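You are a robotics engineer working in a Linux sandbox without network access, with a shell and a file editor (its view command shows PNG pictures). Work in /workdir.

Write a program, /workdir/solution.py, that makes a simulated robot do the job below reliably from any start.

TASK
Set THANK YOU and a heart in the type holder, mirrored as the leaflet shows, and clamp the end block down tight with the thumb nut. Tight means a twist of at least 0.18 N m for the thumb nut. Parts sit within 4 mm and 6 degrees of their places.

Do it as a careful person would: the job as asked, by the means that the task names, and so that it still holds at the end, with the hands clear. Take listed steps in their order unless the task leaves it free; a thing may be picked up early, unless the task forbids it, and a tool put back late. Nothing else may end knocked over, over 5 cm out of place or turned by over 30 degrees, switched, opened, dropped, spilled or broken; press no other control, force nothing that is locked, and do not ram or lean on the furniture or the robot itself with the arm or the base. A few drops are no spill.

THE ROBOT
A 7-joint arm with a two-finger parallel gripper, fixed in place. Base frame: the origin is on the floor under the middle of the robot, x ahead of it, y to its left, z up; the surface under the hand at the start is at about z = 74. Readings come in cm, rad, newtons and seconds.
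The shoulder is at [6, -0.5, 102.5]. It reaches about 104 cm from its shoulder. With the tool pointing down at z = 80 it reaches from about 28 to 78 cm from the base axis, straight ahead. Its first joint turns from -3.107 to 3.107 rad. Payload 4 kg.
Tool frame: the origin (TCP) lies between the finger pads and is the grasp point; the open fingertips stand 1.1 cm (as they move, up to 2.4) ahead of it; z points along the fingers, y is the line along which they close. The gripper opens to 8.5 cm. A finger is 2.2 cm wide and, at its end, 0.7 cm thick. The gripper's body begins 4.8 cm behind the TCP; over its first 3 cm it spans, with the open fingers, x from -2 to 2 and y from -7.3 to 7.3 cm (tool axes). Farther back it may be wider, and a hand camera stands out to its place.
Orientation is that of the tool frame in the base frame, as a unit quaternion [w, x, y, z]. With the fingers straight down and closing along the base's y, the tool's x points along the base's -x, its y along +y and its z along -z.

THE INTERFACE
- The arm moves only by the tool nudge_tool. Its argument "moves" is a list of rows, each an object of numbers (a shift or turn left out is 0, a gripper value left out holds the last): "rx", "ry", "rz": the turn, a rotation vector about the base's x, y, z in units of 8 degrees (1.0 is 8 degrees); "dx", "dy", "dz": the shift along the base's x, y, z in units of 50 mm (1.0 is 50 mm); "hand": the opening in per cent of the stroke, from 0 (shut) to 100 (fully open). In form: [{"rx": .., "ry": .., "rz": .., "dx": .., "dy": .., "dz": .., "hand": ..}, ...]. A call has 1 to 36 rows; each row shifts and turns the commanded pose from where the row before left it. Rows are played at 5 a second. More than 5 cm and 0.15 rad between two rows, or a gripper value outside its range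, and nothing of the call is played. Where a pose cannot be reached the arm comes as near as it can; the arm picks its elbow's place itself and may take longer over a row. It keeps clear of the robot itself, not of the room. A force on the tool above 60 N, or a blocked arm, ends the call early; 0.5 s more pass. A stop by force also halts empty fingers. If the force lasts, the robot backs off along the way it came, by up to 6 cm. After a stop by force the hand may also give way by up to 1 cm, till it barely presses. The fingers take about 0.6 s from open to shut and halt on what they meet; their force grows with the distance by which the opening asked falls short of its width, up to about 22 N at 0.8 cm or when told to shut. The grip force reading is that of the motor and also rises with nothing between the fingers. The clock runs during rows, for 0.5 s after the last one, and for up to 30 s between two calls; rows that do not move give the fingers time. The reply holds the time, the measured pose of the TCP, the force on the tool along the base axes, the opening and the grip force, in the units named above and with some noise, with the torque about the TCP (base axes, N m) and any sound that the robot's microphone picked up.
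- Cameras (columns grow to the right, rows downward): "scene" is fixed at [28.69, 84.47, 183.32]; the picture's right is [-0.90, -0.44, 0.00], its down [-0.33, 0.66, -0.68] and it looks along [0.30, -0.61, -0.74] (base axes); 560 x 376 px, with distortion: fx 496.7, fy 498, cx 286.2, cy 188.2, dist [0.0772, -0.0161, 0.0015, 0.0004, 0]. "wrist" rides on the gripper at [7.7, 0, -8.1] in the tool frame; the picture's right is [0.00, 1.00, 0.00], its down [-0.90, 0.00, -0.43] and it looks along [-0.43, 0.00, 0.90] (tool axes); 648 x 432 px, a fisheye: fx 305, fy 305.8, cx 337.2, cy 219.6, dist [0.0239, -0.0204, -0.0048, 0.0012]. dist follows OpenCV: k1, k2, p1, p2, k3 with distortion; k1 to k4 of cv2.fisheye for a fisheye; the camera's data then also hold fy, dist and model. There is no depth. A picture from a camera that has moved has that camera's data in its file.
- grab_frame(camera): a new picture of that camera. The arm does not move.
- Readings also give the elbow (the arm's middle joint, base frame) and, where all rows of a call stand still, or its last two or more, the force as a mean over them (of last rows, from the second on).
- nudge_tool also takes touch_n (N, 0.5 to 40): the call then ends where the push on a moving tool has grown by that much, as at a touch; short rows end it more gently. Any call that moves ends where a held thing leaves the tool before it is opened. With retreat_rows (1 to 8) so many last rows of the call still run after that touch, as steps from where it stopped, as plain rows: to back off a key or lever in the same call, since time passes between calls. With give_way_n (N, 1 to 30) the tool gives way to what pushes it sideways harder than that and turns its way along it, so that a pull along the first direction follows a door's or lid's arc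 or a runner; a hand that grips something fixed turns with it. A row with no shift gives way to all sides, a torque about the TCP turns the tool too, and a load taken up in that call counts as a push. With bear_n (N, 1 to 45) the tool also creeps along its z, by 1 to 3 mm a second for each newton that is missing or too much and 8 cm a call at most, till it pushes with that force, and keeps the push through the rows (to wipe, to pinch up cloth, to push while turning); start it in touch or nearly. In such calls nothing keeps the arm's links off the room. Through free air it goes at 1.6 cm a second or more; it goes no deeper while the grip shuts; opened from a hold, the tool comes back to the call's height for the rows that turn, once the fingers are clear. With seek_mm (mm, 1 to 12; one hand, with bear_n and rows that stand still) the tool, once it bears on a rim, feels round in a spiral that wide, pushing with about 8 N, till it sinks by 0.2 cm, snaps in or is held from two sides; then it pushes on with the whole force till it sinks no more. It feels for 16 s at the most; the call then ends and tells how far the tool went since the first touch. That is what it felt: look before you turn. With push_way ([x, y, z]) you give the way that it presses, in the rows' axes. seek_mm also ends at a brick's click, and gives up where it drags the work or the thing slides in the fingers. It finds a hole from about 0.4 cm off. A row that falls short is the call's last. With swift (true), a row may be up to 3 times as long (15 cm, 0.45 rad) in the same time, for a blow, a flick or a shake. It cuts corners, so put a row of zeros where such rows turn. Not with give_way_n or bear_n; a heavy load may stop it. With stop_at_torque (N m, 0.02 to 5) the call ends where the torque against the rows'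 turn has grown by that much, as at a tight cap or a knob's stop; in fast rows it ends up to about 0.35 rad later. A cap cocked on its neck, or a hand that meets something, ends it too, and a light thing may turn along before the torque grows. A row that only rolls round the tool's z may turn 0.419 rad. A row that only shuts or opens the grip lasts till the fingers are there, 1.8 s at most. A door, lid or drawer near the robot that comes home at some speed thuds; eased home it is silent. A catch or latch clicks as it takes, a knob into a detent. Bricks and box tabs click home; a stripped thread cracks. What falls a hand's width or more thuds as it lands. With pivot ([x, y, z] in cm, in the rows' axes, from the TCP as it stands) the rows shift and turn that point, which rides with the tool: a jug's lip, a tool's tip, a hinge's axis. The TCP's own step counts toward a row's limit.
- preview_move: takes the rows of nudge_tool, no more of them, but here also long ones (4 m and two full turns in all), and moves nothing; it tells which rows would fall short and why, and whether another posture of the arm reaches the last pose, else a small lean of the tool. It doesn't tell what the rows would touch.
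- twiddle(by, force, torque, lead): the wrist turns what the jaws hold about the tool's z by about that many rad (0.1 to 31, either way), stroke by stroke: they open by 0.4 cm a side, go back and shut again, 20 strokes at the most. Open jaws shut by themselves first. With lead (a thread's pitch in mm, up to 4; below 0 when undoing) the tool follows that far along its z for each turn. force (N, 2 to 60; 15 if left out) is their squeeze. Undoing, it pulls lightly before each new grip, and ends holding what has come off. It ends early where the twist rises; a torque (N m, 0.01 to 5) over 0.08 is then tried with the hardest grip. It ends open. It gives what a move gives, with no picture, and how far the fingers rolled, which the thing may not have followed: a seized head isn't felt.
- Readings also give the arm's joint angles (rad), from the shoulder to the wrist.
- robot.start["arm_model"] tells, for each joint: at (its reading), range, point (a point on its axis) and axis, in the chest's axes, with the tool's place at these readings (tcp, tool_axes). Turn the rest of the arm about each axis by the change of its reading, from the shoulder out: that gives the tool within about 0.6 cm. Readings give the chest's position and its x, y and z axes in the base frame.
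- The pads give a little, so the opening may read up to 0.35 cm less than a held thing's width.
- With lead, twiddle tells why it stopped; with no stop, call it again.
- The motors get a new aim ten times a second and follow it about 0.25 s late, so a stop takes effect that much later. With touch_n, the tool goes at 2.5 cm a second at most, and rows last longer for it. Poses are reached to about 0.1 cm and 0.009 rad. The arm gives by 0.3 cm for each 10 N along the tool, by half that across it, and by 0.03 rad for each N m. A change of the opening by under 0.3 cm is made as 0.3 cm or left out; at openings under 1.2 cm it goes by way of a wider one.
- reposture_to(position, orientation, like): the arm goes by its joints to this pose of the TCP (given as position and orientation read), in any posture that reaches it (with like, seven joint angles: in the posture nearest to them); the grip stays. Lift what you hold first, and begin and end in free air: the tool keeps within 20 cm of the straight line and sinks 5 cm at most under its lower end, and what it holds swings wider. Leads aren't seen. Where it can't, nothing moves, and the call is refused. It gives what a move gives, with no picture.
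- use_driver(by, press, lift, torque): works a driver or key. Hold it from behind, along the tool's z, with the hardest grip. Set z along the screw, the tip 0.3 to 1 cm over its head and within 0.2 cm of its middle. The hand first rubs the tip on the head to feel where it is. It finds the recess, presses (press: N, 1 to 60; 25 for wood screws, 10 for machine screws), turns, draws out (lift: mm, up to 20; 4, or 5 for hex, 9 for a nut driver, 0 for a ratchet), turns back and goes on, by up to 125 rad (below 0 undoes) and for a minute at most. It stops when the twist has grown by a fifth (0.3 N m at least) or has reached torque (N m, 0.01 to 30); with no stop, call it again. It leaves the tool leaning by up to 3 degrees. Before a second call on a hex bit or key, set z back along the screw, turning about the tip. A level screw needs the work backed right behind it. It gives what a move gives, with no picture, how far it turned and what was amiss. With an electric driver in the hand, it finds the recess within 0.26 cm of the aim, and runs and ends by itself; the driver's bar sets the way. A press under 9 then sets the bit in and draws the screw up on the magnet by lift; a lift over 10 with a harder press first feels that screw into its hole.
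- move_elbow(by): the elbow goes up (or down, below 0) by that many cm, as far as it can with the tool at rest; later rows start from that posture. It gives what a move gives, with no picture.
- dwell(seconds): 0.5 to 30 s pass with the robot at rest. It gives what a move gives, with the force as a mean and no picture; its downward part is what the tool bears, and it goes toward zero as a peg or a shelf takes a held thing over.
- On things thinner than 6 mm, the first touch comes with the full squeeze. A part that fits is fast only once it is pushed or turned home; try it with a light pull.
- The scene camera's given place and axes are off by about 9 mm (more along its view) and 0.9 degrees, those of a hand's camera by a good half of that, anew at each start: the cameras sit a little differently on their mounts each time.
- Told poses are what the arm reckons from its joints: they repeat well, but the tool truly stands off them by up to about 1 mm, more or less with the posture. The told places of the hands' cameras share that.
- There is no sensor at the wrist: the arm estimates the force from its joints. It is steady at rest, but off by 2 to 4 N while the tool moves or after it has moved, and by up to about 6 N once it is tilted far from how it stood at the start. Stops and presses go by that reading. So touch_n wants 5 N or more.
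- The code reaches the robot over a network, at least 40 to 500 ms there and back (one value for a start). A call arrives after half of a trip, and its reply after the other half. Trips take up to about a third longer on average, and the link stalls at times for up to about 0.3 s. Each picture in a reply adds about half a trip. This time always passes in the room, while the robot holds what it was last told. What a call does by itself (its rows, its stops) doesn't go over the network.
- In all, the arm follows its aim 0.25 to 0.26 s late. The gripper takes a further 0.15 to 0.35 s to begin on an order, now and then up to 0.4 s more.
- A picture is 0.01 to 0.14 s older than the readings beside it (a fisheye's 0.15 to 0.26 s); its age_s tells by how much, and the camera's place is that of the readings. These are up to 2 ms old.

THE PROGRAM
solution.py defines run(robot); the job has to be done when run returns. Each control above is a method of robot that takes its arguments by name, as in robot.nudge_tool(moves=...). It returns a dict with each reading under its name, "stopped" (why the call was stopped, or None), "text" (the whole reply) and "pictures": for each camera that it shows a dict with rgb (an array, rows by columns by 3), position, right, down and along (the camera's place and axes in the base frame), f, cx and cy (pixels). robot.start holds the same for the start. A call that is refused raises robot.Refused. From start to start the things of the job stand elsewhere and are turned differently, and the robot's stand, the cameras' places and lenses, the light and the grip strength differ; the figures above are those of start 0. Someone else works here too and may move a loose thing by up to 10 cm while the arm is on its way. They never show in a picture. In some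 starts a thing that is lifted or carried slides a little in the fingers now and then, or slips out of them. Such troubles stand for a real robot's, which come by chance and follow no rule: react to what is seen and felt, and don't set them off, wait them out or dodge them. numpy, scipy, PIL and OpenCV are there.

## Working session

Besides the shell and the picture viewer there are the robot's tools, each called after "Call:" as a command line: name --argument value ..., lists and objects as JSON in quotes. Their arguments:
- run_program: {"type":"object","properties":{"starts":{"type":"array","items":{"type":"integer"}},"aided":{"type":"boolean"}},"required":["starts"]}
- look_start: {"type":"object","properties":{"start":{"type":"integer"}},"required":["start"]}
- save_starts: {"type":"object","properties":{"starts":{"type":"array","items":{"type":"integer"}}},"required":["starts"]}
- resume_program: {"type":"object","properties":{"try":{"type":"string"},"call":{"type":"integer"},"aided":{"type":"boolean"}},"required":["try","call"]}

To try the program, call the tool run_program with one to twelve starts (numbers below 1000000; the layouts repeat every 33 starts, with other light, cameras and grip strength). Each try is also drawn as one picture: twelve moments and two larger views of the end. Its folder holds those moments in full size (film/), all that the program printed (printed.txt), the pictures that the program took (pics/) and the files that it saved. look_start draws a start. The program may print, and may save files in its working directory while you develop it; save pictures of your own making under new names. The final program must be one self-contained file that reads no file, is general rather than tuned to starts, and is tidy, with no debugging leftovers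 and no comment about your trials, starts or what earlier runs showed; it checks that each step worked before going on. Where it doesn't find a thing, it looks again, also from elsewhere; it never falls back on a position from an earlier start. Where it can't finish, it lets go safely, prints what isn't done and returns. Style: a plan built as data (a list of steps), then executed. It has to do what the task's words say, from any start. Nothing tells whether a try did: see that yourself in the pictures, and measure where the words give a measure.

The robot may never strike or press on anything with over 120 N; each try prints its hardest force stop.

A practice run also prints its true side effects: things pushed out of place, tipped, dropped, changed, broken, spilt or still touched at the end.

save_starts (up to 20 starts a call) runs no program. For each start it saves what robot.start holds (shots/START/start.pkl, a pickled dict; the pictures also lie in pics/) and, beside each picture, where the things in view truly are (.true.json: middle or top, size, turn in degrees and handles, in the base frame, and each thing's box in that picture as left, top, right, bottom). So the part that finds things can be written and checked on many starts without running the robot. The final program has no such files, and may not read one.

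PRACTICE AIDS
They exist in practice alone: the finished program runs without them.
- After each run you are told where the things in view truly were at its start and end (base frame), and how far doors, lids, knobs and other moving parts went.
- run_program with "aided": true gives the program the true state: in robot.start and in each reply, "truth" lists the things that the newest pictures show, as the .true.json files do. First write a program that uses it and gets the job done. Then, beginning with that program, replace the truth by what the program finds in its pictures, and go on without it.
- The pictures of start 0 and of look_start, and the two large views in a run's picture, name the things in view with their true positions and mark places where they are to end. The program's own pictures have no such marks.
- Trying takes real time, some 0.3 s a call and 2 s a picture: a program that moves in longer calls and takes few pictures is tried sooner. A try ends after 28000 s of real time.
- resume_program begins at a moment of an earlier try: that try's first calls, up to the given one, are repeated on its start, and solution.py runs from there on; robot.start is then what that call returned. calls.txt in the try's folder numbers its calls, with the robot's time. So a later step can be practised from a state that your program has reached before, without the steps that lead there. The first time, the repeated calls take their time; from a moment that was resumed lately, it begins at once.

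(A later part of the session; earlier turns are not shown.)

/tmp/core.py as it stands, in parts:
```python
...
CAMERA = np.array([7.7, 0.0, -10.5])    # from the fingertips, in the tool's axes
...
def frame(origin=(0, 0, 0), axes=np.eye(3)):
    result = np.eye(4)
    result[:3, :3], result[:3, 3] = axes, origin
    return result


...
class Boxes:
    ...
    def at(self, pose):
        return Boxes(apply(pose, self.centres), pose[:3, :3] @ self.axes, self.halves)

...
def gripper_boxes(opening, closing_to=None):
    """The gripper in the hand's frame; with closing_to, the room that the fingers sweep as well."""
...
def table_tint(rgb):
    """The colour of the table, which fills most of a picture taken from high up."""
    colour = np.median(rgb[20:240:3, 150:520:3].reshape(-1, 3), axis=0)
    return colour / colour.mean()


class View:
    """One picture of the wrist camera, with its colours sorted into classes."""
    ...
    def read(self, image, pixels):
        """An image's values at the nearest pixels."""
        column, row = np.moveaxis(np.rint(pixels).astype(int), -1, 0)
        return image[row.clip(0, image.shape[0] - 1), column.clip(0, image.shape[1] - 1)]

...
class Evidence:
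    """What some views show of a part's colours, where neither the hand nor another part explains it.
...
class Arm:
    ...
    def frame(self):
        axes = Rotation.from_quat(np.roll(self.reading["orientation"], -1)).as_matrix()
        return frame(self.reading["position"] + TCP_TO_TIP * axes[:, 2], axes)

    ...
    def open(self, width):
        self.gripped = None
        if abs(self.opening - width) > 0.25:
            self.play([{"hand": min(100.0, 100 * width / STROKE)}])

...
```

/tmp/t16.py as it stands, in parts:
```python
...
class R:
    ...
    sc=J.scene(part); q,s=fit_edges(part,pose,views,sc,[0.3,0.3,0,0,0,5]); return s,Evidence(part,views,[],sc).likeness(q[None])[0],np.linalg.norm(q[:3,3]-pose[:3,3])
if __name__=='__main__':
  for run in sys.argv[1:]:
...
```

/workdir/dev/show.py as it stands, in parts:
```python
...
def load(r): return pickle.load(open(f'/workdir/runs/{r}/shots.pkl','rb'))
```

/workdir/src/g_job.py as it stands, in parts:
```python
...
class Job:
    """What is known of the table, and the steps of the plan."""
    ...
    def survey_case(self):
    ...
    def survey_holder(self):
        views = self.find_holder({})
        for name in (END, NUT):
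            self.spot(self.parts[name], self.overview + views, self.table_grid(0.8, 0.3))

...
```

Call:
run_program --starts '[112,113,114,115,116,117,118,119,120,121]'

```text
start 112: the program ran to its end; ended at 981 s after 550 calls; force stops 0; side effects: none; picture: runs/020_start112/film.png
truly, at the start (base frame, cm): letter t block middle [71.5, -16.9, 75.7], turned -111.0 degrees; letter h block middle [64.8, -9.3, 75.7], turned -111.0 degrees; letter a block middle [72.4, -2.4, 75.7], turned -111.0 degrees; letter n block middle [68.2, -0.7, 75.7], turned -111.0 degrees; letter k block middle [74.9, -8.3, 75.7], turned -111.0 degrees; blank space block middle [67.3, -15.2, 75.4], turned -111.0 degrees; letter y block middle [66.5, -5.0, 75.7], turned -111.0 degrees; letter o block middle [76.6, -4.0, 75.7], turned -111.0 degrees; letter u block middle [69.0, -10.9, 75.7], turned -111.0 degrees; heart type block middle [69.8, -21.1, 75.7], turned -111.0 degrees; end block middle [61.2, 42.8, 74.8], turned 11.0 degrees; thumb nut middle [71.6, 42.1, 74.8], turned -155.0 degrees; letter l block middle [65.6, -19.5, 75.7], turned -111.0 degrees; type case middle [69.0, -10.9, 74.4], turned -111.0 degrees; letter v block middle [70.7, -6.7, 75.7], turned -111.0 degrees; letter e block middle [73.2, -12.6, 75.7], turned -111.0 degrees
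truly, at the end (base frame, cm): letter t block middle [73.0, 12.7, 76.4], turned -91.0 degrees; letter h block middle [73.0, 14.4, 76.4], turned -91.0 degrees; letter a block middle [73.0, 16.2, 76.4], turned -91.0 degrees; letter n block middle [73.0, 18.1, 76.4], turned -91.0 degrees; letter k block middle [73.0, 19.9, 76.4], turned -91.0 degrees; blank space block middle [73.0, 21.3, 76.2], turned -91.0 degrees; letter y block middle [73.0, 22.7, 76.4], turned -91.0 degrees; letter o block middle [73.1, 24.5, 76.4], turned -90.0 degrees; letter u block middle [73.1, 26.4, 76.4], turned -90.0 degrees; heart type block middle [73.1, 28.4, 76.4], turned -90.0 degrees; end block middle [73.0, 31.4, 76.0], turned 90.0 degrees; thumb nut middle [73.0, 31.4, 77.6], turned -161.0 degrees; type holder middle [73.0, 22.2, 76.0], turned -90.0 degrees; leaflet middle [101.5, 14.9, 87.3], turned -90.0 degrees; letter v block middle [70.7, -6.7, 75.7], turned -111.0 degrees; type case middle [69.0, -10.9, 74.4], turned -111.0 degrees
The thumb nut took a twist of 0.36 N m.
The line is set and the thumb nut is tight.

start 113: the program ran to its end; ended at 693 s after 399 calls; force stops 0; side effects: none; picture: runs/020_start113/film.png
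truly, at the start (base frame, cm): letter t block middle [74.1, -20.5, 75.7], turned -84.0 degrees; letter h block middle [64.6, -16.9, 75.7], turned -84.0 degrees; letter a block middle [68.1, -7.3, 75.7], turned -84.0 degrees; letter n block middle [63.6, -7.8, 75.7], turned -84.0 degrees; letter k block middle [73.1, -11.3, 75.7], turned -84.0 degrees; blank space block middle [69.6, -21.0, 75.4], turned -84.0 degrees; letter y block middle [64.1, -12.3, 75.7], turned -84.0 degrees; letter o block middle [72.6, -6.8, 75.7], turned -84.0 degrees; letter u block middle [69.1, -16.4, 75.7], turned -84.0 degrees; heart type block middle [74.6, -25.1, 75.7], turned -84.0 degrees; end block middle [57.6, 42.0, 74.8], turned 23.0 degrees; thumb nut middle [76.0, 20.9, 74.8], turned -55.0 degrees; type holder middle [68.0, 17.2, 76.0], turned -90.0 degrees
truly, at the end (base frame, cm): letter t block middle [68.0, 7.7, 76.4], turned -90.0 degrees; letter h block middle [68.0, 9.4, 76.4], turned -90.0 degrees; letter a block middle [68.0, 11.3, 76.4], turned -90.0 degrees; letter n block middle [68.0, 13.2, 76.4], turned -90.0 degrees; letter k block middle [68.0, 14.9, 76.4], turned -90.0 degrees; blank space block middle [68.0, 16.3, 76.1], turned -90.0 degrees; letter y block middle [68.0, 17.7, 76.4], turned -90.0 degrees; letter o block middle [68.0, 19.5, 76.4], turned -90.0 degrees; letter u block middle [68.0, 21.4, 76.4], turned -90.0 degrees; heart type block middle [67.9, 23.4, 76.4], turned -90.0 degrees; end block middle [68.0, 26.4, 76.0], turned 90.0 degrees; thumb nut middle [67.9, 26.4, 77.6], turned -79.0 degrees; type holder middle [68.0, 17.2, 76.0], turned -90.0 degrees; leaflet middle [92.4, 21.6, 87.3], turned -99.0 degrees; letter v block middle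 [68.6, -11.8, 75.7], turned -84.0 degrees; letter e block middle [73.6, -15.9, 75.7], turned -84.0 degrees
The thumb nut took a twist of 0.35 N m.
The line is set and the thumb nut is tight.

start 114: the program ran to its end; ended at 723 s after 392 calls; force stops 0; side effects: none; picture: runs/020_start114/film.png
truly, at the start (base frame, cm): letter t block middle [64.0, -19.5, 75.7], turned -102.0 degrees; letter h block middle [56.2, -13.0, 75.7], turned -102.0 degrees; letter a block middle [62.6, -5.0, 75.7], turned -102.0 degrees; letter n block middle [58.2, -4.0, 75.7], turned -102.0 degrees; letter k block middle [66.0, -10.5, 75.7], turned -102.0 degrees; blank space block middle [59.6, -18.5, 75.4], turned -102.0 degrees; letter y block middle [57.2, -8.5, 75.7], turned -102.0 degrees; letter o block middle [67.0, -6.0, 75.7], turned -102.0 degrees; letter u block middle [60.6, -14.0, 75.7], turned -102.0 degrees; heart type block middle [63.0, -23.9, 75.7], turned -102.0 degrees; end block middle [52.6, 22.4, 74.8], turned 24.0 degrees; thumb nut middle [69.5, 31.1, 74.8], turned -73.0 degrees; letter l block middle [58.6, -23.0, 75.7], turned -102.0 degrees; type case middle [60.6, -14.0, 74.4], turned -102.0 degrees; letter e block middle [65.0, -15.0, 75.7], turned -102.0 degrees; letter v block middle [61.6, -9.5, 75.7], turned -102.0 degrees
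truly, at the end (base frame, cm): letter t block middle [63.0, 7.7, 76.4], turned -90.0 degrees; letter h block middle [63.0, 9.3, 76.4], turned -89.0 degrees; letter a block middle [63.0, 11.2, 76.4], turned -89.0 degrees; letter n block middle [63.0, 13.1, 76.4], turned -89.0 degrees; letter k block middle [63.0, 14.9, 76.4], turned -89.0 degrees; blank space block middle [63.0, 16.3, 76.1], turned -89.0 degrees; letter y block middle [63.0, 17.7, 76.4], turned -90.0 degrees; letter o block middle [63.0, 19.6, 76.4], turned -90.0 degrees; letter u block middle [62.9, 21.4, 76.4], turned -90.0 degrees; heart type block middle [62.9, 23.5, 76.4], turned -90.0 degrees; end block middle [63.0, 26.4, 76.0], turned 90.0 degrees; thumb nut middle [62.9, 26.4, 77.6], turned -111.0 degrees; type holder middle [63.0, 17.2, 76.0], turned -90.0 degrees; leaflet middle [90.4, 10.4, 87.3], turned -91.0 degrees; letter v block middle [61.6, -9.5, 75.7], turned -102.0 degrees; type case middle [60.6, -14.0, 74.4], turned -102.0 degrees
The thumb nut took a twist of 0.34 N m.
The line is set and the thumb nut is tight.

start 115: the program ran to its end; ended at 801 s after 413 calls; force stops 0; side effects: none; picture: runs/020_start115/film.png
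truly, at the start (base frame, cm): letter t block middle [69.0, -16.9, 75.7], turned -102.0 degrees; letter h block middle [61.1, -10.6, 75.7], turned -102.0 degrees; letter a block middle [67.4, -2.5, 75.7], turned -102.0 degrees; letter n block middle [63.0, -1.6, 75.7], turned -102.0 degrees; letter k block middle [70.8, -7.9, 75.7], turned -102.0 degrees; blank space block middle [64.6, -16.0, 75.4], turned -102.0 degrees; letter y block middle [62.0, -6.1, 75.7], turned -102.0 degrees; letter o block middle [71.8, -3.4, 75.7], turned -102.0 degrees; letter u block middle [65.5, -11.5, 75.7], turned -102.0 degrees; heart type block middle [68.0, -21.4, 75.7], turned -102.0 degrees; end block middle [70.4, 34.9, 74.8], turned 6.0 degrees; thumb nut middle [54.1, 26.1, 74.8], turned -108.0 degrees; type holder middle [63.0, 17.2, 76.0], turned -90.0 degrees; letter v block middle [66.4, -7.0, 75.7], turned -102.0 degrees; type case middle [65.5, -11.5, 74.4], turned -102.0 degrees
truly, at the end (base frame, cm): letter t block middle [63.0, 7.7, 76.4], turned -90.0 degrees; letter h block middle [63.0, 9.4, 76.4], turned -89.0 degrees; letter a block middle [63.0, 11.3, 76.4], turned -89.0 degrees; letter n block middle [63.0, 13.2, 76.4], turned -90.0 degrees; letter k block middle [63.0, 14.9, 76.4], turned -90.0 degrees; blank space block middle [63.0, 16.4, 76.2], turned -90.0 degrees; letter y block middle [63.0, 17.7, 76.4], turned -90.0 degrees; letter o block middle [63.0, 19.6, 76.4], turned -90.0 degrees; letter u block middle [63.0, 21.4, 76.4], turned -90.0 degrees; heart type block middle [62.9, 23.5, 76.4], turned -90.0 degrees; end block middle [63.0, 26.5, 76.0], turned 90.0 degrees; thumb nut middle [63.0, 26.4, 77.6], turned -145.0 degrees; type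 holder middle [63.0, 17.2, 76.0], turned -90.0 degrees; leaflet middle [90.4, 21.2, 87.3], turned -80.0 degrees; letter v block middle [66.4, -7.0, 75.7], turned -102.0 degrees; type case middle [65.5, -11.5, 74.4], turned -102.0 degrees
The thumb nut took a twist of 0.46 N m.
The line is set and the thumb nut is tight.

start 116: the program ran to its end; ended at 918 s after 441 calls; force stops 0; side effects: none; picture: runs/020_start116/film.png
truly, at the start (base frame, cm): letter t block middle [75.3, -19.6, 75.7], turned -112.0 degrees; letter h block middle [68.6, -12.0, 75.7], turned -112.0 degrees; letter a block middle [76.2, -5.1, 75.7], turned -112.0 degrees; letter n block middle [72.0, -3.5, 75.7], turned -112.0 degrees; letter k block middle [78.7, -11.1, 75.7], turned -112.0 degrees; blank space block middle [71.1, -17.9, 75.4], turned -112.0 degrees; letter y block middle [70.3, -7.7, 75.7], turned -112.0 degrees; letter o block middle [80.4, -6.8, 75.7], turned -112.0 degrees; letter u block middle [72.8, -13.7, 75.7], turned -112.0 degrees; heart type block middle [73.5, -23.9, 75.7], turned -112.0 degrees; end block middle [79.4, 37.3, 74.8], turned -54.0 degrees; thumb nut middle [84.2, 43.2, 74.8], turned 134.0 degrees; type holder middle [73.0, 17.2, 76.0], turned -90.0 degrees
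truly, at the end (base frame, cm): letter t block middle [73.0, 7.7, 76.4], turned -90.0 degrees; letter h block middle [73.0, 9.4, 76.4], turned -90.0 degrees; letter a block middle [73.0, 11.3, 76.4], turned -90.0 degrees; letter n block middle [73.0, 13.2, 76.4], turned -90.0 degrees; letter k block middle [73.0, 14.9, 76.4], turned -90.0 degrees; blank space block middle [73.0, 16.3, 76.1], turned -90.0 degrees; letter y block middle [73.0, 17.7, 76.4], turned -90.0 degrees; letter o block middle [72.9, 19.5, 76.4], turned -90.0 degrees; letter u block middle [73.0, 21.5, 76.4], turned -90.0 degrees; heart type block middle [72.9, 23.4, 76.4], turned -90.0 degrees; end block middle [72.9, 26.4, 76.0], turned -90.0 degrees; thumb nut middle [72.9, 26.4, 77.6], turned 129.0 degrees; type holder middle [73.0, 17.2, 76.0], turned -90.0 degrees; leaflet middle [100.8, 11.9, 87.3], turned -81.0 degrees; letter v block middle [74.5, -9.4, 75.7], turned -112.0 degrees; type case middle [72.8, -13.7, 74.4], turned -112.0 degrees
The thumb nut took a twist of 0.40 N m.
The line is set and the thumb nut is tight.

start 117: the program ran to its end; ended at 960 s after 467 calls; force stops 0; side effects: none; picture: runs/020_start117/film.png
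truly, at the start (base frame, cm): letter t block middle [67.8, -21.9, 75.7], turned -122.0 degrees; letter h block middle [62.6, -13.2, 75.7], turned -122.0 degrees; letter a block middle [71.2, -7.7, 75.7], turned -122.0 degrees; letter n block middle [67.4, -5.4, 75.7], turned -122.0 degrees; letter k block middle [72.6, -14.0, 75.7], turned -122.0 degrees; blank space block middle [64.0, -19.5, 75.4], turned -122.0 degrees; letter y block middle [65.0, -9.3, 75.7], turned -122.0 degrees; letter o block middle [75.0, -10.1, 75.7], turned -122.0 degrees; letter u block middle [66.4, -15.6, 75.7], turned -122.0 degrees; heart type block middle [65.4, -25.8, 75.7], turned -122.0 degrees; end block middle [78.6, 34.4, 74.8], turned -21.0 degrees; thumb nut middle [63.7, 15.8, 74.8], turned 56.0 degrees; type holder middle [73.0, 17.2, 76.0], turned -90.0 degrees; letter v block middle [68.8, -11.7, 75.7], turned -122.0 degrees; type case middle [66.4, -15.6, 74.4], turned -122.0 degrees
truly, at the end (base frame, cm): letter t block middle [73.1, 7.7, 76.4], turned -90.0 degrees; letter h block middle [73.0, 9.4, 76.4], turned -90.0 degrees; letter a block middle [73.0, 11.2, 76.4], turned -90.0 degrees; letter n block middle [73.0, 13.1, 76.4], turned -90.0 degrees; letter k block middle [73.0, 14.9, 76.4], turned -89.0 degrees; blank space block middle [73.0, 16.3, 76.1], turned -89.0 degrees; letter y block middle [73.0, 17.7, 76.4], turned -89.0 degrees; letter o block middle [73.0, 19.5, 76.4], turned -90.0 degrees; letter u block middle [73.0, 21.4, 76.4], turned -90.0 degrees; heart type block middle [72.9, 23.4, 76.4], turned -90.0 degrees; end block middle [73.0, 26.4, 76.0], turned 90.0 degrees; thumb nut middle [73.0, 26.4, 77.6], turned 16.0 degrees; type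 holder middle [73.0, 17.2, 76.0], turned -90.0 degrees; leaflet middle [100.5, 17.1, 87.3], turned -87.0 degrees; letter v block middle [68.8, -11.7, 75.7], turned -122.0 degrees; type case middle [66.4, -15.6, 74.4], turned -122.0 degrees
The thumb nut took a twist of 0.35 N m.
The line is set and the thumb nut is tight.

start 118: the program ran to its end; ended at 916 s after 474 calls; force stops 0; side effects: none; picture: runs/020_start118/film.png
truly, at the start (base frame, cm): letter t block middle [66.1, -1.4, 75.7], turned -76.0 degrees; letter h block middle [56.2, 0.8, 75.7], turned -76.0 degrees; letter a block middle [58.3, 10.8, 75.7], turned -76.0 degrees; letter n block middle [54.0, 9.7, 75.7], turned -76.0 degrees; letter k block middle [63.8, 7.5, 75.7], turned -76.0 degrees; blank space block middle [61.7, -2.6, 75.4], turned -76.0 degrees; letter y block middle [55.1, 5.2, 75.7], turned -76.0 degrees; letter o block middle [62.7, 11.9, 75.7], turned -76.0 degrees; letter u block middle [60.6, 1.9, 75.7], turned -76.0 degrees; heart type block middle [67.2, -5.9, 75.7], turned -76.0 degrees; end block middle [75.8, 59.1, 74.8], turned 46.0 degrees; thumb nut middle [61.7, 53.5, 74.8], turned -118.0 degrees; letter v block middle [59.5, 6.4, 75.7], turned -76.0 degrees; type holder middle [68.0, 32.2, 76.0], turned -90.0 degrees; letter e block middle [65.0, 3.0, 75.7], turned -76.0 degrees; type case middle [60.6, 1.9, 74.4], turned -76.0 degrees
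truly, at the end (base frame, cm): letter t block middle [68.0, 22.7, 76.4], turned -90.0 degrees; letter h block middle [68.0, 24.4, 76.4], turned -90.0 degrees; letter a block middle [68.0, 26.2, 76.4], turned -90.0 degrees; letter n block middle [68.0, 28.1, 76.4], turned -90.0 degrees; letter k block middle [68.0, 29.9, 76.4], turned -90.0 degrees; blank space block middle [68.0, 31.3, 76.1], turned -90.0 degrees; letter y block middle [67.9, 32.6, 76.4], turned -90.0 degrees; letter o block middle [68.0, 34.5, 76.4], turned -90.0 degrees; letter u block middle [68.0, 36.4, 76.4], turned -90.0 degrees; heart type block middle [67.9, 38.4, 76.4], turned -90.0 degrees; end block middle [68.0, 41.4, 76.0], turned 90.0 degrees; thumb nut middle [67.9, 41.4, 77.6], turned -145.0 degrees; type holder middle [68.0, 32.2, 76.0], turned -90.0 degrees; leaflet middle [90.1, 29.7, 87.3], turned -88.0 degrees; letter v block middle [59.5, 6.4, 75.7], turned -76.0 degrees; letter e block middle [65.0, 3.0, 75.7], turned -76.0 degrees
The thumb nut took a twist of 0.40 N m.
The line is set and the thumb nut is tight.

start 119: the program ran to its end; ended at 949 s after 527 calls; force stops 0; side effects: none; picture: runs/020_start119/film.png
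truly, at the start (base frame, cm): letter t block middle [67.3, -3.5, 75.7], turned -61.0 degrees; letter h block middle [57.2, -3.9, 75.7], turned -61.0 degrees; letter a block middle [56.6, 6.4, 75.7], turned -61.0 degrees; letter n block middle [52.7, 4.2, 75.7], turned -61.0 degrees; letter k block middle [62.8, 4.5, 75.7], turned -61.0 degrees; blank space block middle [63.4, -5.7, 75.4], turned -61.0 degrees; letter y block middle [55.0, 0.2, 75.7], turned -61.0 degrees; letter o block middle [60.6, 8.6, 75.7], turned -61.0 degrees; letter u block middle [61.1, -1.7, 75.7], turned -61.0 degrees; heart type block middle [69.6, -7.5, 75.7], turned -61.0 degrees; end block middle [84.2, 32.3, 74.8], turned 107.0 degrees; thumb nut middle [78.8, 57.8, 74.8], turned 10.0 degrees
truly, at the end (base frame, cm): letter t block middle [73.0, 17.7, 76.4], turned -90.0 degrees; letter h block middle [73.0, 19.3, 76.4], turned -90.0 degrees; letter a block middle [73.0, 21.2, 76.4], turned -90.0 degrees; letter n block middle [73.0, 23.1, 76.4], turned -90.0 degrees; letter k block middle [73.0, 24.9, 76.4], turned -90.0 degrees; blank space block middle [73.0, 26.3, 76.1], turned -90.0 degrees; letter y block middle [73.0, 27.7, 76.4], turned -90.0 degrees; letter o block middle [73.0, 29.6, 76.4], turned -90.0 degrees; letter u block middle [73.0, 31.5, 76.4], turned -90.0 degrees; heart type block middle [73.0, 33.4, 76.4], turned -90.0 degrees; end block middle [73.0, 36.4, 76.0], turned -90.0 degrees; thumb nut middle [73.0, 36.4, 77.6], turned -6.0 degrees; type holder middle [73.0, 27.2, 76.0], turned -90.0 degrees; leaflet middle [101.7, 23.5, 87.3], turned -83.0 degrees; letter e block middle [65.1, 0.5, 75.7], turned -61.0 degrees; letter v block middle [58.9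, 2.3, 75.7], turned -61.0 degrees
The thumb nut took a twist of 0.42 N m.
The line is set and the thumb nut is tight.

start 120: the program ran to its end; ended at 740 s after 422 calls; force stops 0; side effects: none; picture: runs/020_start120/film.png
truly, at the start (base frame, cm): letter t block middle [72.2, -16.5, 75.7], turned -55.0 degrees; letter h block middle [62.2, -17.9, 75.7], turned -55.0 degrees; letter a block middle [60.7, -7.7, 75.7], turned -55.0 degrees; letter n block middle [57.0, -10.3, 75.7], turned -55.0 degrees; letter k block middle [67.0, -8.9, 75.7], turned -55.0 degrees; blank space block middle [68.5, -19.1, 75.4], turned -55.0 degrees; letter y block middle [59.6, -14.1, 75.7], turned -55.0 degrees; letter o block middle [64.4, -5.2, 75.7], turned -55.0 degrees; letter u block middle [65.9, -15.3, 75.7], turned -55.0 degrees; heart type block middle [74.9, -20.3, 75.7], turned -55.0 degrees; end block middle [80.5, 9.2, 74.8], turned -32.0 degrees; thumb nut middle [81.5, 16.5, 74.8], turned 67.0 degrees; letter v block middle [63.3, -11.5, 75.7], turned -55.0 degrees; type case middle [65.9, -15.3, 74.4], turned -55.0 degrees; letter e block middle [69.6, -12.7, 75.7], turned -55.0 degrees; type holder middle [73.0, 17.2, 76.0], turned -90.0 degrees
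truly, at the end (base frame, cm): letter t block middle [73.0, 7.7, 76.4], turned -90.0 degrees; letter h block middle [73.0, 9.4, 76.4], turned -90.0 degrees; letter a block middle [73.0, 11.3, 76.4], turned -90.0 degrees; letter n block middle [72.9, 13.2, 76.4], turned -90.0 degrees; letter k block middle [73.0, 14.9, 76.4], turned -90.0 degrees; blank space block middle [72.9, 16.3, 76.1], turned -90.0 degrees; letter y block middle [73.0, 17.7, 76.4], turned -90.0 degrees; letter o block middle [72.9, 19.5, 76.4], turned -90.0 degrees; letter u block middle [72.9, 21.4, 76.4], turned -90.0 degrees; heart type block middle [72.9, 23.4, 76.4], turned -89.0 degrees; end block middle [72.9, 26.4, 76.0], turned 90.0 degrees; thumb nut middle [72.9, 26.4, 77.6], turned 58.0 degrees; type holder middle [72.9, 17.2, 76.0], turned -90.0 degrees; leaflet middle [103.2, 11.9, 87.3], turned -93.0 degrees; letter v block middle [63.3, -11.5, 75.7], turned -55.0 degrees; letter e block middle [69.6, -12.7, 75.7], turned -55.0 degrees
The thumb nut took a twist of 0.36 N m.
The line is set and the thumb nut is tight.

start 121: the program ran to its end; ended at 814 s after 517 calls; force stops 0; side effects: none; picture: runs/020_start121/film.png
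truly, at the start (base frame, cm): letter t block middle [69.1, -7.7, 75.7], turned -69.0 degrees; letter h block middle [59.0, -6.6, 75.7], turned -69.0 degrees; letter a block middle [60.0, 3.6, 75.7], turned -69.0 degrees; letter n block middle [55.8, 2.0, 75.7], turned -69.0 degrees; letter k block middle [65.8, 0.9, 75.7], turned -69.0 degrees; blank space block middle [64.9, -9.3, 75.4], turned -69.0 degrees; letter y block middle [57.4, -2.3, 75.7], turned -69.0 degrees; letter o block middle [64.2, 5.2, 75.7], turned -69.0 degrees; letter u block middle [63.2, -5.0, 75.7], turned -69.0 degrees; heart type block middle [70.7, -12.0, 75.7], turned -69.0 degrees; end block middle [62.2, 36.8, 74.8], turned -94.0 degrees; thumb nut middle [64.7, 28.5, 74.8], turned -107.0 degrees
truly, at the end (base frame, cm): letter t block middle [73.0, 17.7, 76.4], turned -90.0 degrees; letter h block middle [73.0, 19.3, 76.4], turned -90.0 degrees; letter a block middle [73.0, 21.2, 76.4], turned -90.0 degrees; letter n block middle [73.0, 23.1, 76.4], turned -90.0 degrees; letter k block middle [73.0, 24.9, 76.4], turned -90.0 degrees; blank space block middle [72.9, 26.3, 76.2], turned -90.0 degrees; letter y block middle [73.0, 27.7, 76.4], turned -90.0 degrees; letter o block middle [73.0, 29.5, 76.4], turned -90.0 degrees; letter u block middle [72.9, 31.4, 76.4], turned -90.0 degrees; heart type block middle [72.9, 33.4, 76.4], turned -90.0 degrees; end block middle [73.0, 36.4, 76.0], turned -90.0 degrees; thumb nut middle [73.0, 36.4, 77.6], turned -130.0 degrees; type holder middle [73.0, 27.2, 76.0], turned -90.0 degrees; leaflet middle [92.6, 40.7, 87.3], turned -86.0 degrees; letter v block middle [61.6, -0.7, 75.7], turned -69.0 degrees; letter e block middle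 [67.4, -3.4, 75.7], turned -69.0 degrees
The thumb nut took a twist of 0.40 N m.
The line is set and the thumb nut is tight.
```

```bash
cd /workdir && cat > /tmp/t43.py <<'EOF'
import glob,json,sys,numpy as np,re
Y=eval(sys.argv[2])
for st,(a,b) in Y.items():
    d=f'runs/{sys.argv[1]}_start{st}'
    calls=[l.split() for l in open(d+'/calls.txt') if l[0].isdigit()]
    grabs=[(int(c[0]),float(c[1])) for c in calls if c[-1]=='grab_frame']
    P=[json.load(open(f)) for f in sorted(glob.glob(d+'/pics/*_wrist.json'))][1:]
    gaps=np.diff([g[0] for g in grabs]); k=int(np.argmax(gaps))   # last picture before the tightening
    hd=lambda p: np.degrees(np.arctan2(p['right'][1],p['right'][0]))
    # walk back over the pictures taken at the stud
    j=k-1
    while np.linalg.norm(np.subtract(P[j-1]['position'],P[k-1]['position'])[:2])<1.5: j-=1
    ch=(hd(P[k-1])-hd(P[j-1])+180)%360-180
    print(st,'pics',len(P),len(grabs),'previews',sum(c[-1]=='preview_move' for c in calls),'homes',sum(c[-1]=='reposture_to' for c in calls),'tries at stud',k-j,'hand turn %.0f'%ch,'past seat %.0f'%((a+ch-b+180)%360-180),'tighten %.0f s'%(grabs[k+1][1]-grabs[k][1]))
EOF
python /tmp/t43.py 020 "{112:(-155,-161),113:(-55,-79),114:(-73,-111),115:(-108,-145),116:(134,129),117:(56,16),118:(-118,-145),119:(10,-6),120:(67,58),121:(-107,-130)}"
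```

```text
112 pics 87 87 previews 12 homes 1 tries at stud 1 hand turn 14 past seat 20 tighten 434 s
113 pics 73 73 previews 12 homes 1 tries at stud 1 hand turn -6 past seat 18 tighten 274 s
114 pics 72 72 previews 12 homes 1 tries at stud 1 hand turn -10 past seat 28 tighten 285 s
115 pics 80 80 previews 13 homes 1 tries at stud 1 hand turn -7 past seat 30 tighten 294 s
116 pics 76 76 previews 13 homes 1 tries at stud 1 hand turn 19 past seat 24 tighten 374 s
117 pics 90 90 previews 14 homes 1 tries at stud 1 hand turn -13 past seat 27 tighten 350 s
118 pics 79 79 previews 13 homes 1 tries at stud 1 hand turn 1 past seat 28 tighten 390 s
119 pics 84 84 previews 14 homes 1 tries at stud 2 hand turn 1 past seat 17 tighten 411 s
120 pics 73 73 previews 12 homes 1 tries at stud 1 hand turn 14 past seat 23 tighten 303 s
121 pics 72 72 previews 12 homes 1 tries at stud 1 hand turn 2 past seat 25 tighten 397 s
```

View /workdir/runs/020_start112/film.png

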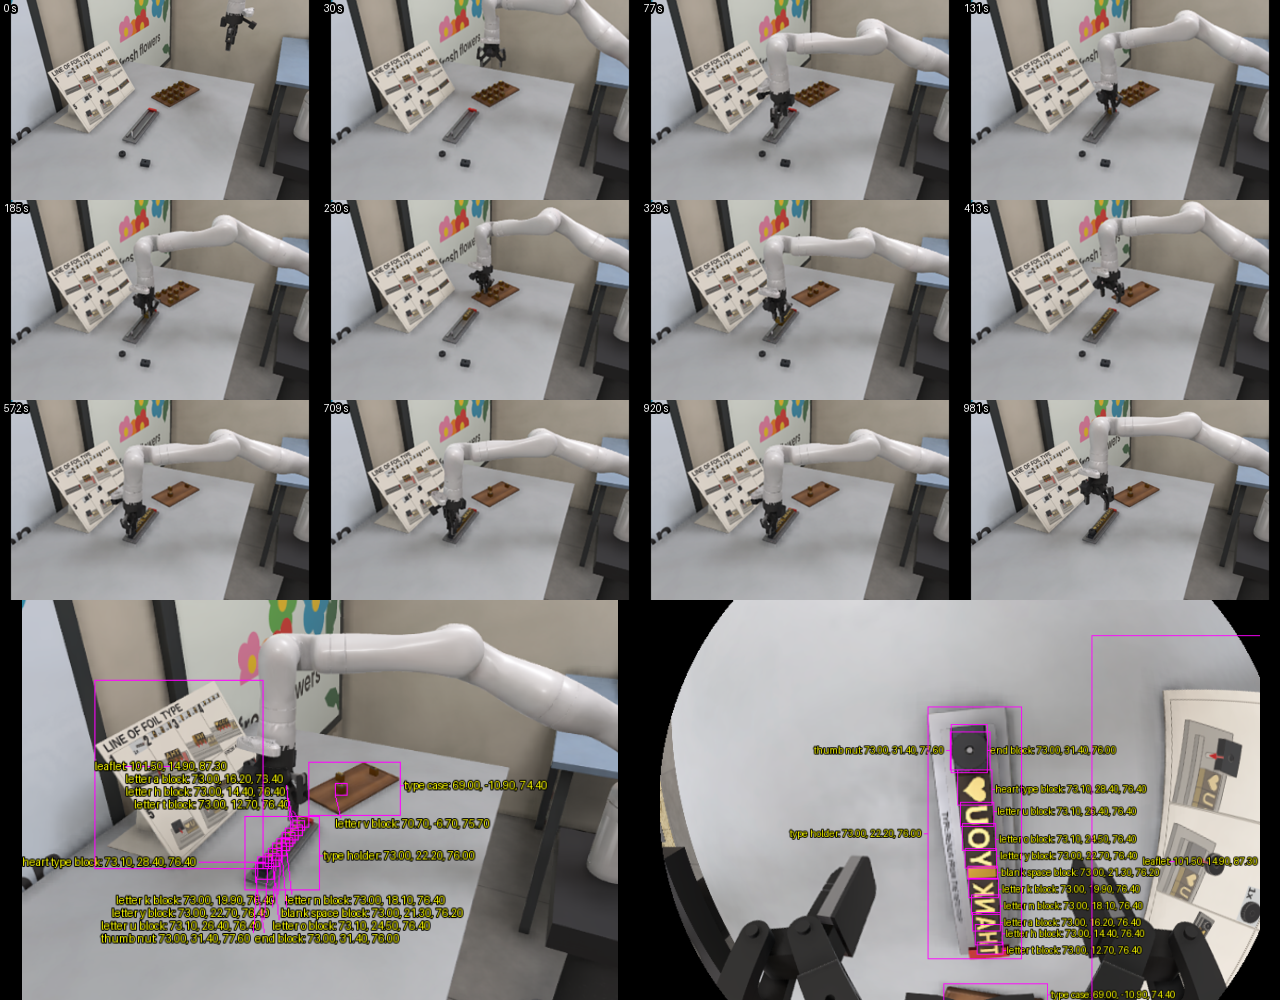

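```bash
cd /workdir && cat > /tmp/t44.py <<'EOF'
import glob,sys
for d in sorted(glob.glob(f'runs/{sys.argv[1]}_start*')):
    calls=[l.split() for l in open(d+'/calls.txt') if l[0].isdigit()]
    seg=[[]]
    for c in calls:
        if c[-1]=='preview_move': seg.append([])
        elif c[-1]=='grab_frame': seg[-1].append(int(c[0]))
    print(d[-3:],' '.join(f"{len(s)}"+(f"@{s[0]}" if s and len(s)!=4 and i else '') for i,s in enumerate(seg)))
EOF
python /tmp/t44.py 020; ls runs/020_start117/pics | grep png | tr '\n' ' ' | sed 's/_wrist.png//g'
```

```text
112 18 4 4 4 4 4 4 4 4 4 22@190 4 7@261
113 18 4 4 4 4 4 4 4 4 4 7@185 5@210 7@228
114 18 4 4 4 4 4 4 4 4 4 7@185 4 7@224
115 18 4 7@56 4 4 4 4 4 4 4 4 7@205 5@230 7@249
116 18 4 4 4 4 4 4 4 4 4 7@180 4 4 7@234
117 18 4 4 4 4 7@105 4 4 4 4 4 7@205 4 11@245 7@273
118 18 4 4 7@72 4 4 4 4 4 4 4 7@207 4 7@245
119 18 7@40 4 4 4 4 4 4 4 4 4 7@205 4 4 8@257
120 18 4 4 4 4 4 4 4 4 4 7@183 5@208 7@228
121 18 4 4 4 4 4 4 4 4 4 7@182 4 7@221
000_scene.png 000 002 005 007 010 012 015 017 020 022 025 027 030 032 035 037 040 042 045 051 054 057 065 069 072 075 084 088 091 094 103 106 110 112 123 127 130 136 138 140 142 145 150 153 155 164 168 171 173 181 184 187 190 199 203 206 208 217 220 223 226 234 237 241 244 254 257 259 261 265 269 271 277 281 287 289 291 293 296 298 300 302 304 307 311 314 316 323 509 511 513 
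```

```bash
cd /workdir && cat > /tmp/t45.py <<'EOF'
import glob,sys,cv2,numpy as np
rows=[]
for st,first,idx in eval(sys.argv[2]):
    fs=[f for f in sorted(glob.glob(f'runs/{sys.argv[1]}_start{st}/pics/*_wrist.png')) if int(f.split('/')[-1].split('_')[0])>=first]
    ims=[]
    for i in idx:
        im=cv2.resize(cv2.imread(fs[i])[40:400,130:550],(280,240)); cv2.putText(im,f"{st}:{fs[i].split('/')[-1][:3]}",(4,16),0,0.55,(0,0,255),2); ims.append(im)
    rows.append(np.hstack(ims))
cv2.imwrite('/tmp/v.png',np.vstack(rows))
EOF
python /tmp/t45.py 020 "[(115,56,(0,1,3,4)),(117,105,(0,1,3,4)),(118,72,(0,1,3,4)),(119,40,(0,1,3,4)),(117,245,(0,1,4,8)),(112,190,(4,5,9,14))]"
```

```text
(no output)
```

View /tmp/v.png

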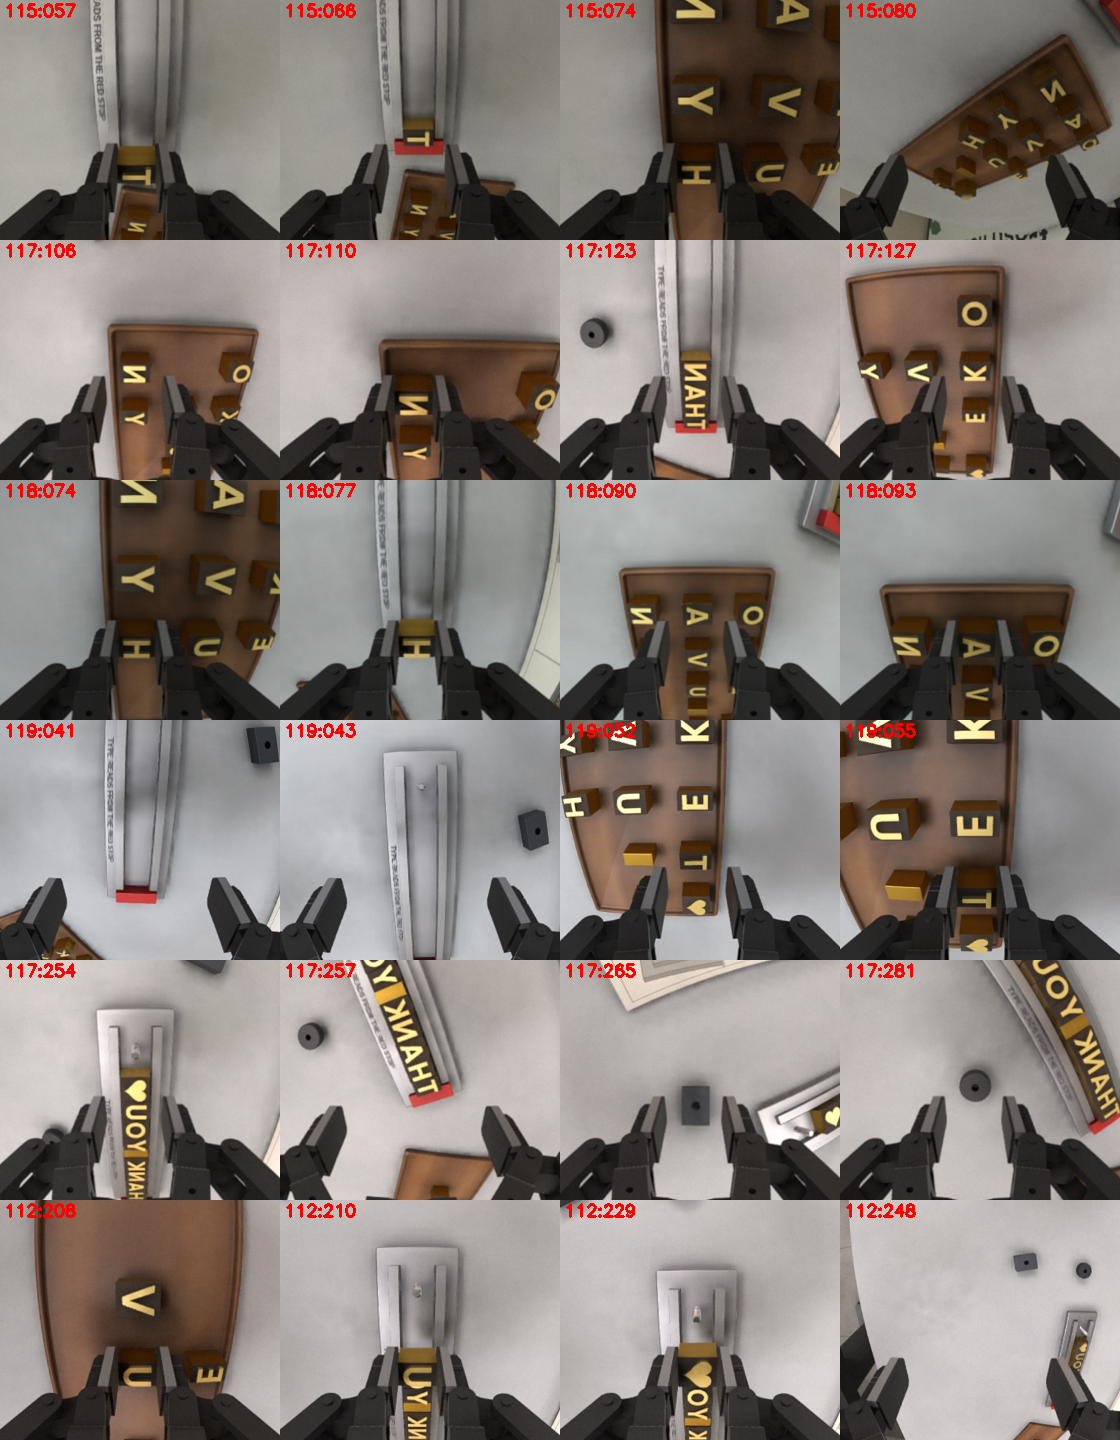

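```bash
cd /workdir && cat > /tmp/t45.py <<'EOF'
import glob,sys,cv2,numpy as np
rows=[]
for st,first,idx in eval(sys.argv[2]):
    fs=sorted(glob.glob(f'runs/{sys.argv[1]}_start{st}/pics/*_wrist.png'))[1+first:]
    ims=[]
    for i in idx:
        im=cv2.resize(cv2.imread(fs[i])[40:400,130:550],(252,216)); cv2.putText(im,f"{st}:{first+i}",(4,16),0,0.55,(0,0,255),2); ims.append(im)
    rows.append(np.hstack(ims))
cv2.imwrite('/tmp/v.png',np.vstack(rows))
EOF
python /tmp/t45.py 020 "[(115,22,(0,1,2,4)),(117,34,(0,1,2,4)),(118,26,(0,1,2,4)),(119,18,(0,1,2,4)),(117,72,(0,1,3,8)),(112,54,(4,5,6,19))]"
```

```text
(no output)
```

View /tmp/v.png

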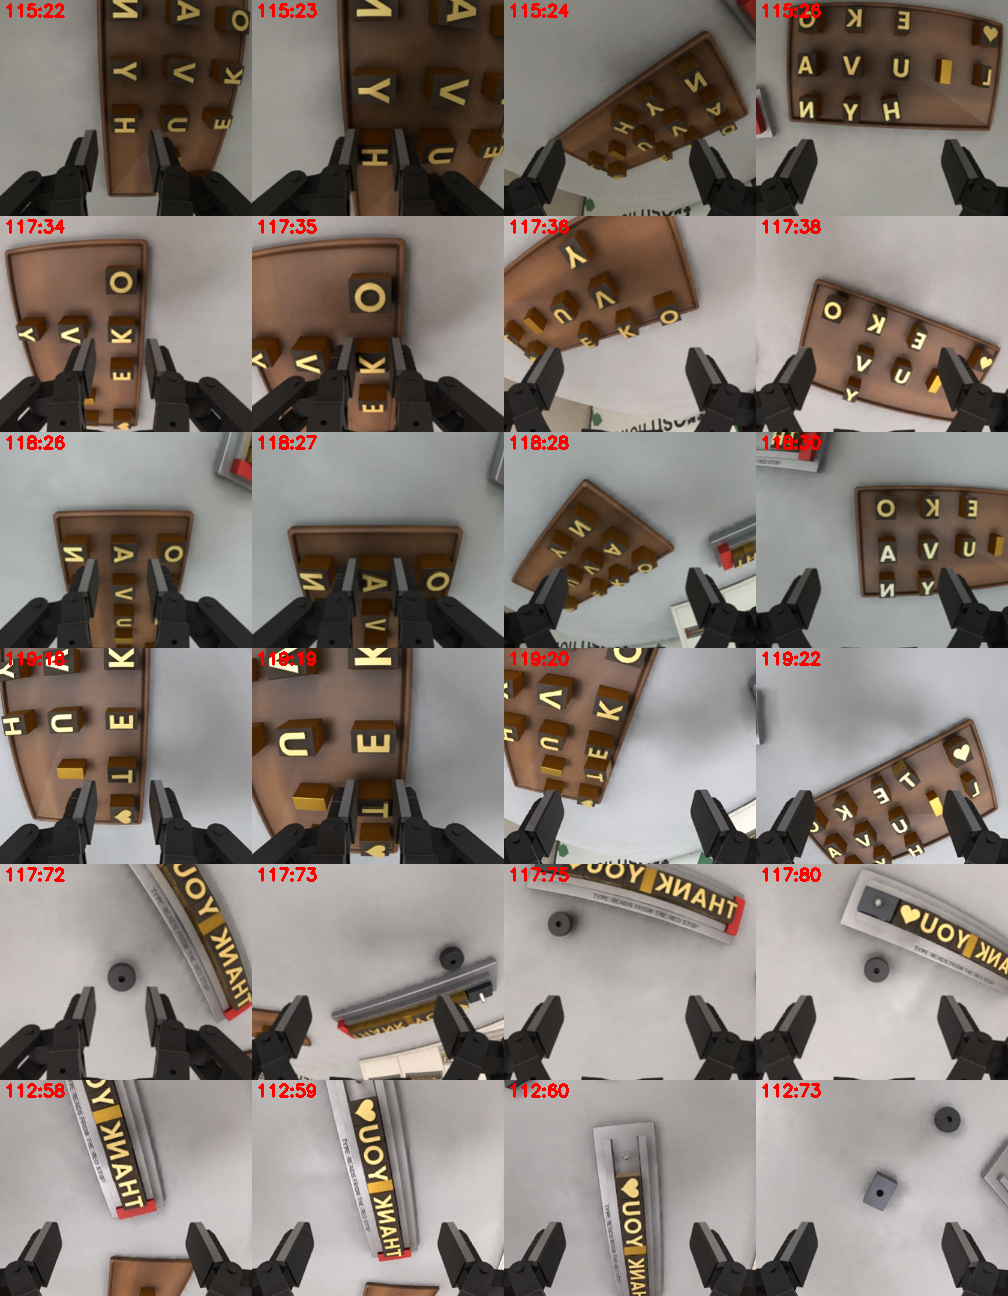

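```bash
cd /workdir && python - <<'EOF'
import glob,json
fs=sorted(glob.glob('runs/020_start112/pics/*_wrist.json'))[1:]
for i in range(56,82): p=json.load(open(fs[i])); print(i,p['position'],p['along'])
EOF
python /tmp/t45.py 020 "[(112,61,(0,1,2,3,4)),(112,66,(0,1,2,3,4)),(112,71,(0,1,2,3,4))]"
```

```text
56 [73.08, 35.41, 90.79] [-0.0009, -0.3018, -0.9534]
57 [73.07, 34.98, 92.08] [-0.0018, -0.295, -0.9555]
58 [74.49, 21.47, 92.98] [-0.1123, -0.4083, -0.9059]
59 [74.08, 28.65, 92.9] [-0.0827, -0.4227, -0.9025]
60 [73.29, 32.97, 93.77] [-0.0223, -0.2662, -0.9637]
61 [53.99, 47.61, 106.5] [-0.0047, -0.4264, -0.9046]
62 [53.99, 31.63, 106.33] [0.0006, -0.4308, -0.9025]
63 [53.95, 15.69, 106.5] [0.0025, -0.4288, -0.9034]
64 [53.98, -0.34, 106.48] [0.0018, -0.4291, -0.9032]
65 [54.0, -16.31, 106.51] [0.0017, -0.4296, -0.903]
66 [60.55, 35.09, 88.35] [0.6677, -0.2528, -0.7002]
67 [75.48, 35.34, 93.74] [-0.0899, -0.2471, -0.9649]
68 [78.69, 32.43, 93.72] [-0.2439, -0.1067, -0.9639]
69 [78.77, 28.22, 93.6] [-0.2533, 0.0922, -0.963]
70 [68.77, 17.14, 88.48] [0.2487, 0.6686, -0.7008]
71 [59.49, 29.11, 88.39] [0.0865, 0.7099, -0.699]
72 [69.74, 41.8, 92.51] [-0.4279, 0.05, -0.9024]
73 [65.53, 46.23, 93.59] [-0.2091, -0.1639, -0.9641]
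74 [62.22, 51.36, 92.4] [-0.0537, -0.4248, -0.9037]
75 [47.4, 44.47, 88.43] [0.709, -0.084, -0.7002]
76 [65.97, 43.59, 91.32] [-0.1743, -0.0288, -0.9842]
77 [65.85, 43.72, 87.29] [-0.1788, -0.0362, -0.9833]
78 [73.0, 36.13, 92.09] [0.0023, -0.1821, -0.9832]
79 [73.04, 36.04, 92.91] [-0.0002, -0.1755, -0.9845]
80 [75.01, 45.77, 91.96] [-0.1273, -0.1298, -0.9834]
81 [75.01, 45.71, 86.64] [-0.1247, -0.1363, -0.9828]
```

```bash
cd /workdir && cat > /tmp/t46.py <<'EOF'
exec(open('/tmp/t16.py').read().split("if __name__")[0])
CAMAX=np.transpose([[0,1,0],[-0.9,0,-0.43],[-0.43,0,0.9]]); CAMAX=Rotation.from_matrix(CAMAX).as_matrix()
def pics(run):
    out=[]
    for f in sorted(glob.glob(f'/workdir/runs/{run}/pics/*_wrist.json'))[1:]:
        p=json.load(open(f)); p['rgb']=cv2.imread(f[:-4]+'png')[...,::-1].copy()
        A=Rotation.from_matrix(np.transpose([p[k] for k in('right','down','along')])).as_matrix()@CAMAX.T
        p['H']=frame(np.array(p['position'])-A@CAMERA,A); out.append(p)
    return out
def replay(run):
    P=pics(run); J=Job(R()); it=iter(P); J.arm.go_home=lambda:None; J.arm.open=lambda w:None; J.cruise=lambda *a:None
    def look():
        p=next(it)
        if J.tint is None: J.tint=table_tint(p['rgb'])
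        v=View(p,J.mount,J.tint,gripper_boxes(8.5).at(p['H'])); v.rgb=p['rgb']; return v
    J.look=look; J.survey_case(); return J,P
if __name__=='__main__':
    bp=Evidence.best_pose; L=[]
    def bp2(s,spot):
        r=bp(s,spot); L.append('%s %s %.2f'%(s.part.name[:3],np.round(r[1][:2,3]).astype(int),r[0])); return r
    Evidence.best_pose=bp2
    for run in sys.argv[1:]:
        J,P=replay(run); J.survey_holder(); print(run,' | '.join(L),flush=True); L.clear()
EOF
python /tmp/t46.py 020_start11{2,3,4,5,6} > /tmp/o0.txt 2>&1 & python /tmp/t46.py 020_start11{7,8,9} 020_start12{0,1} > /tmp/o1.txt 2>&1; wait; cat /tmp/o0.txt /tmp/o1.txt
```

```text
020_start112 spa [ 67 -15] 1.77 | spa [ 67 -15] 1.77 | end [72 42] 0.67 | end [61 43] 0.98 | end [61 43] 0.97 | end [72 42] 0.68 | thu [72 42] 1.37 | thu [62 43] 0.51 | thu [60 43] 0.59 | thu [72 42] 1.37
020_start113 spa [ 70 -21] 1.83 | spa [ 70 -21] 1.83 | end [76 21] 0.72 | end [58 42] 1.23 | end [88  8] 0.67 | end [76 21] 0.72 | thu [76 21] 1.79 | thu [88  8] 0.67 | thu [73 -9] 0.57 | thu [76 21] 1.79
020_start114 spa [ 60 -18] 1.67 | spa [ 60 -18] 1.67 | end [70 31] 0.76 | end [53 22] 1.58 | end [88 -5] 0.68 | end [89 -5] 0.63 | thu [70 31] 1.59 | thu [90 -6] 0.64 | thu [62 -7] 0.46 | thu [89 -6] 0.55
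020_start115 spa [ 64 -16] 1.71 | spa [ 64 -16] 1.71 | end [54 26] 0.68 | end [70 35] 1.48 | end [92  3] 0.45 | end [85 34] 0.46 | thu [54 26] 1.58 | thu [93  2] 0.61 | thu [87 35] 0.50 | thu [84 34] 0.43
020_start116 spa [ 71 -18] 1.81 | spa [ 71 -18] 1.81 | end [83 43] 0.74 | end [79 37] 1.58 | end [77 -9] 0.34 | end [83 43] 0.71 | thu [84 43] 1.23 | thu [ 78 -10] 0.39 | thu [ 78 -11] 0.41 | thu [84 43] 1.23
020_start117 spa [ 64 -20] 1.70 | spa [ 64 -20] 1.70 | end [64 16] 0.65 | end [79 34] 1.55 | end [ 71 -16] 0.43 | end [79 34] 1.54 | thu [64 16] 1.69 | thu [ 69 -17] 0.57 | thu [71 -7] 0.50 | thu [64 16] 1.70
020_start118 spa [62 -3] 1.64 | spa [62 -3] 1.62 | end [62 53] 0.61 | end [76 59] 1.12 | end [88 45] 0.66 | end [89 44] 0.48 | thu [62 53] 1.16 | thu [89 45] 0.56 | thu [91 12] 0.89 | thu [89 45] 0.56
020_start119 spa [63 -6] 1.82 | spa [63 -6] 1.83 | end [78 57] 0.68 | end [84 32] 1.71 | end [ 43 -36] 0.35 | end [84 32] 1.71 | thu [79 58] 1.18 | thu [ 43 -36] 0.40 | thu [58  4] 0.39 | thu [ 43 -35] 0.42
020_start120 spa [ 69 -19] 1.72 | spa [ 69 -19] 1.72 | end [81 17] 0.73 | end [81  9] 1.69 | end [63 -9] 0.40 | end [81  9] 1.70 | thu [81 17] 1.69 | thu [60 -7] 0.35 | thu [ 66 -14] 0.39 | thu [81 17] 1.69
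020_start121 spa [65 -9] 1.62 | spa [65 -9] 1.61 | end [65 29] 0.57 | end [62 37] 1.30 | end [ 42 -36] 0.38 | end [94 36] 0.49 | thu [65 28] 1.31 | thu [ 43 -35] 0.43 | thu [94 25] 0.61 | thu [94 36] 0.60
```

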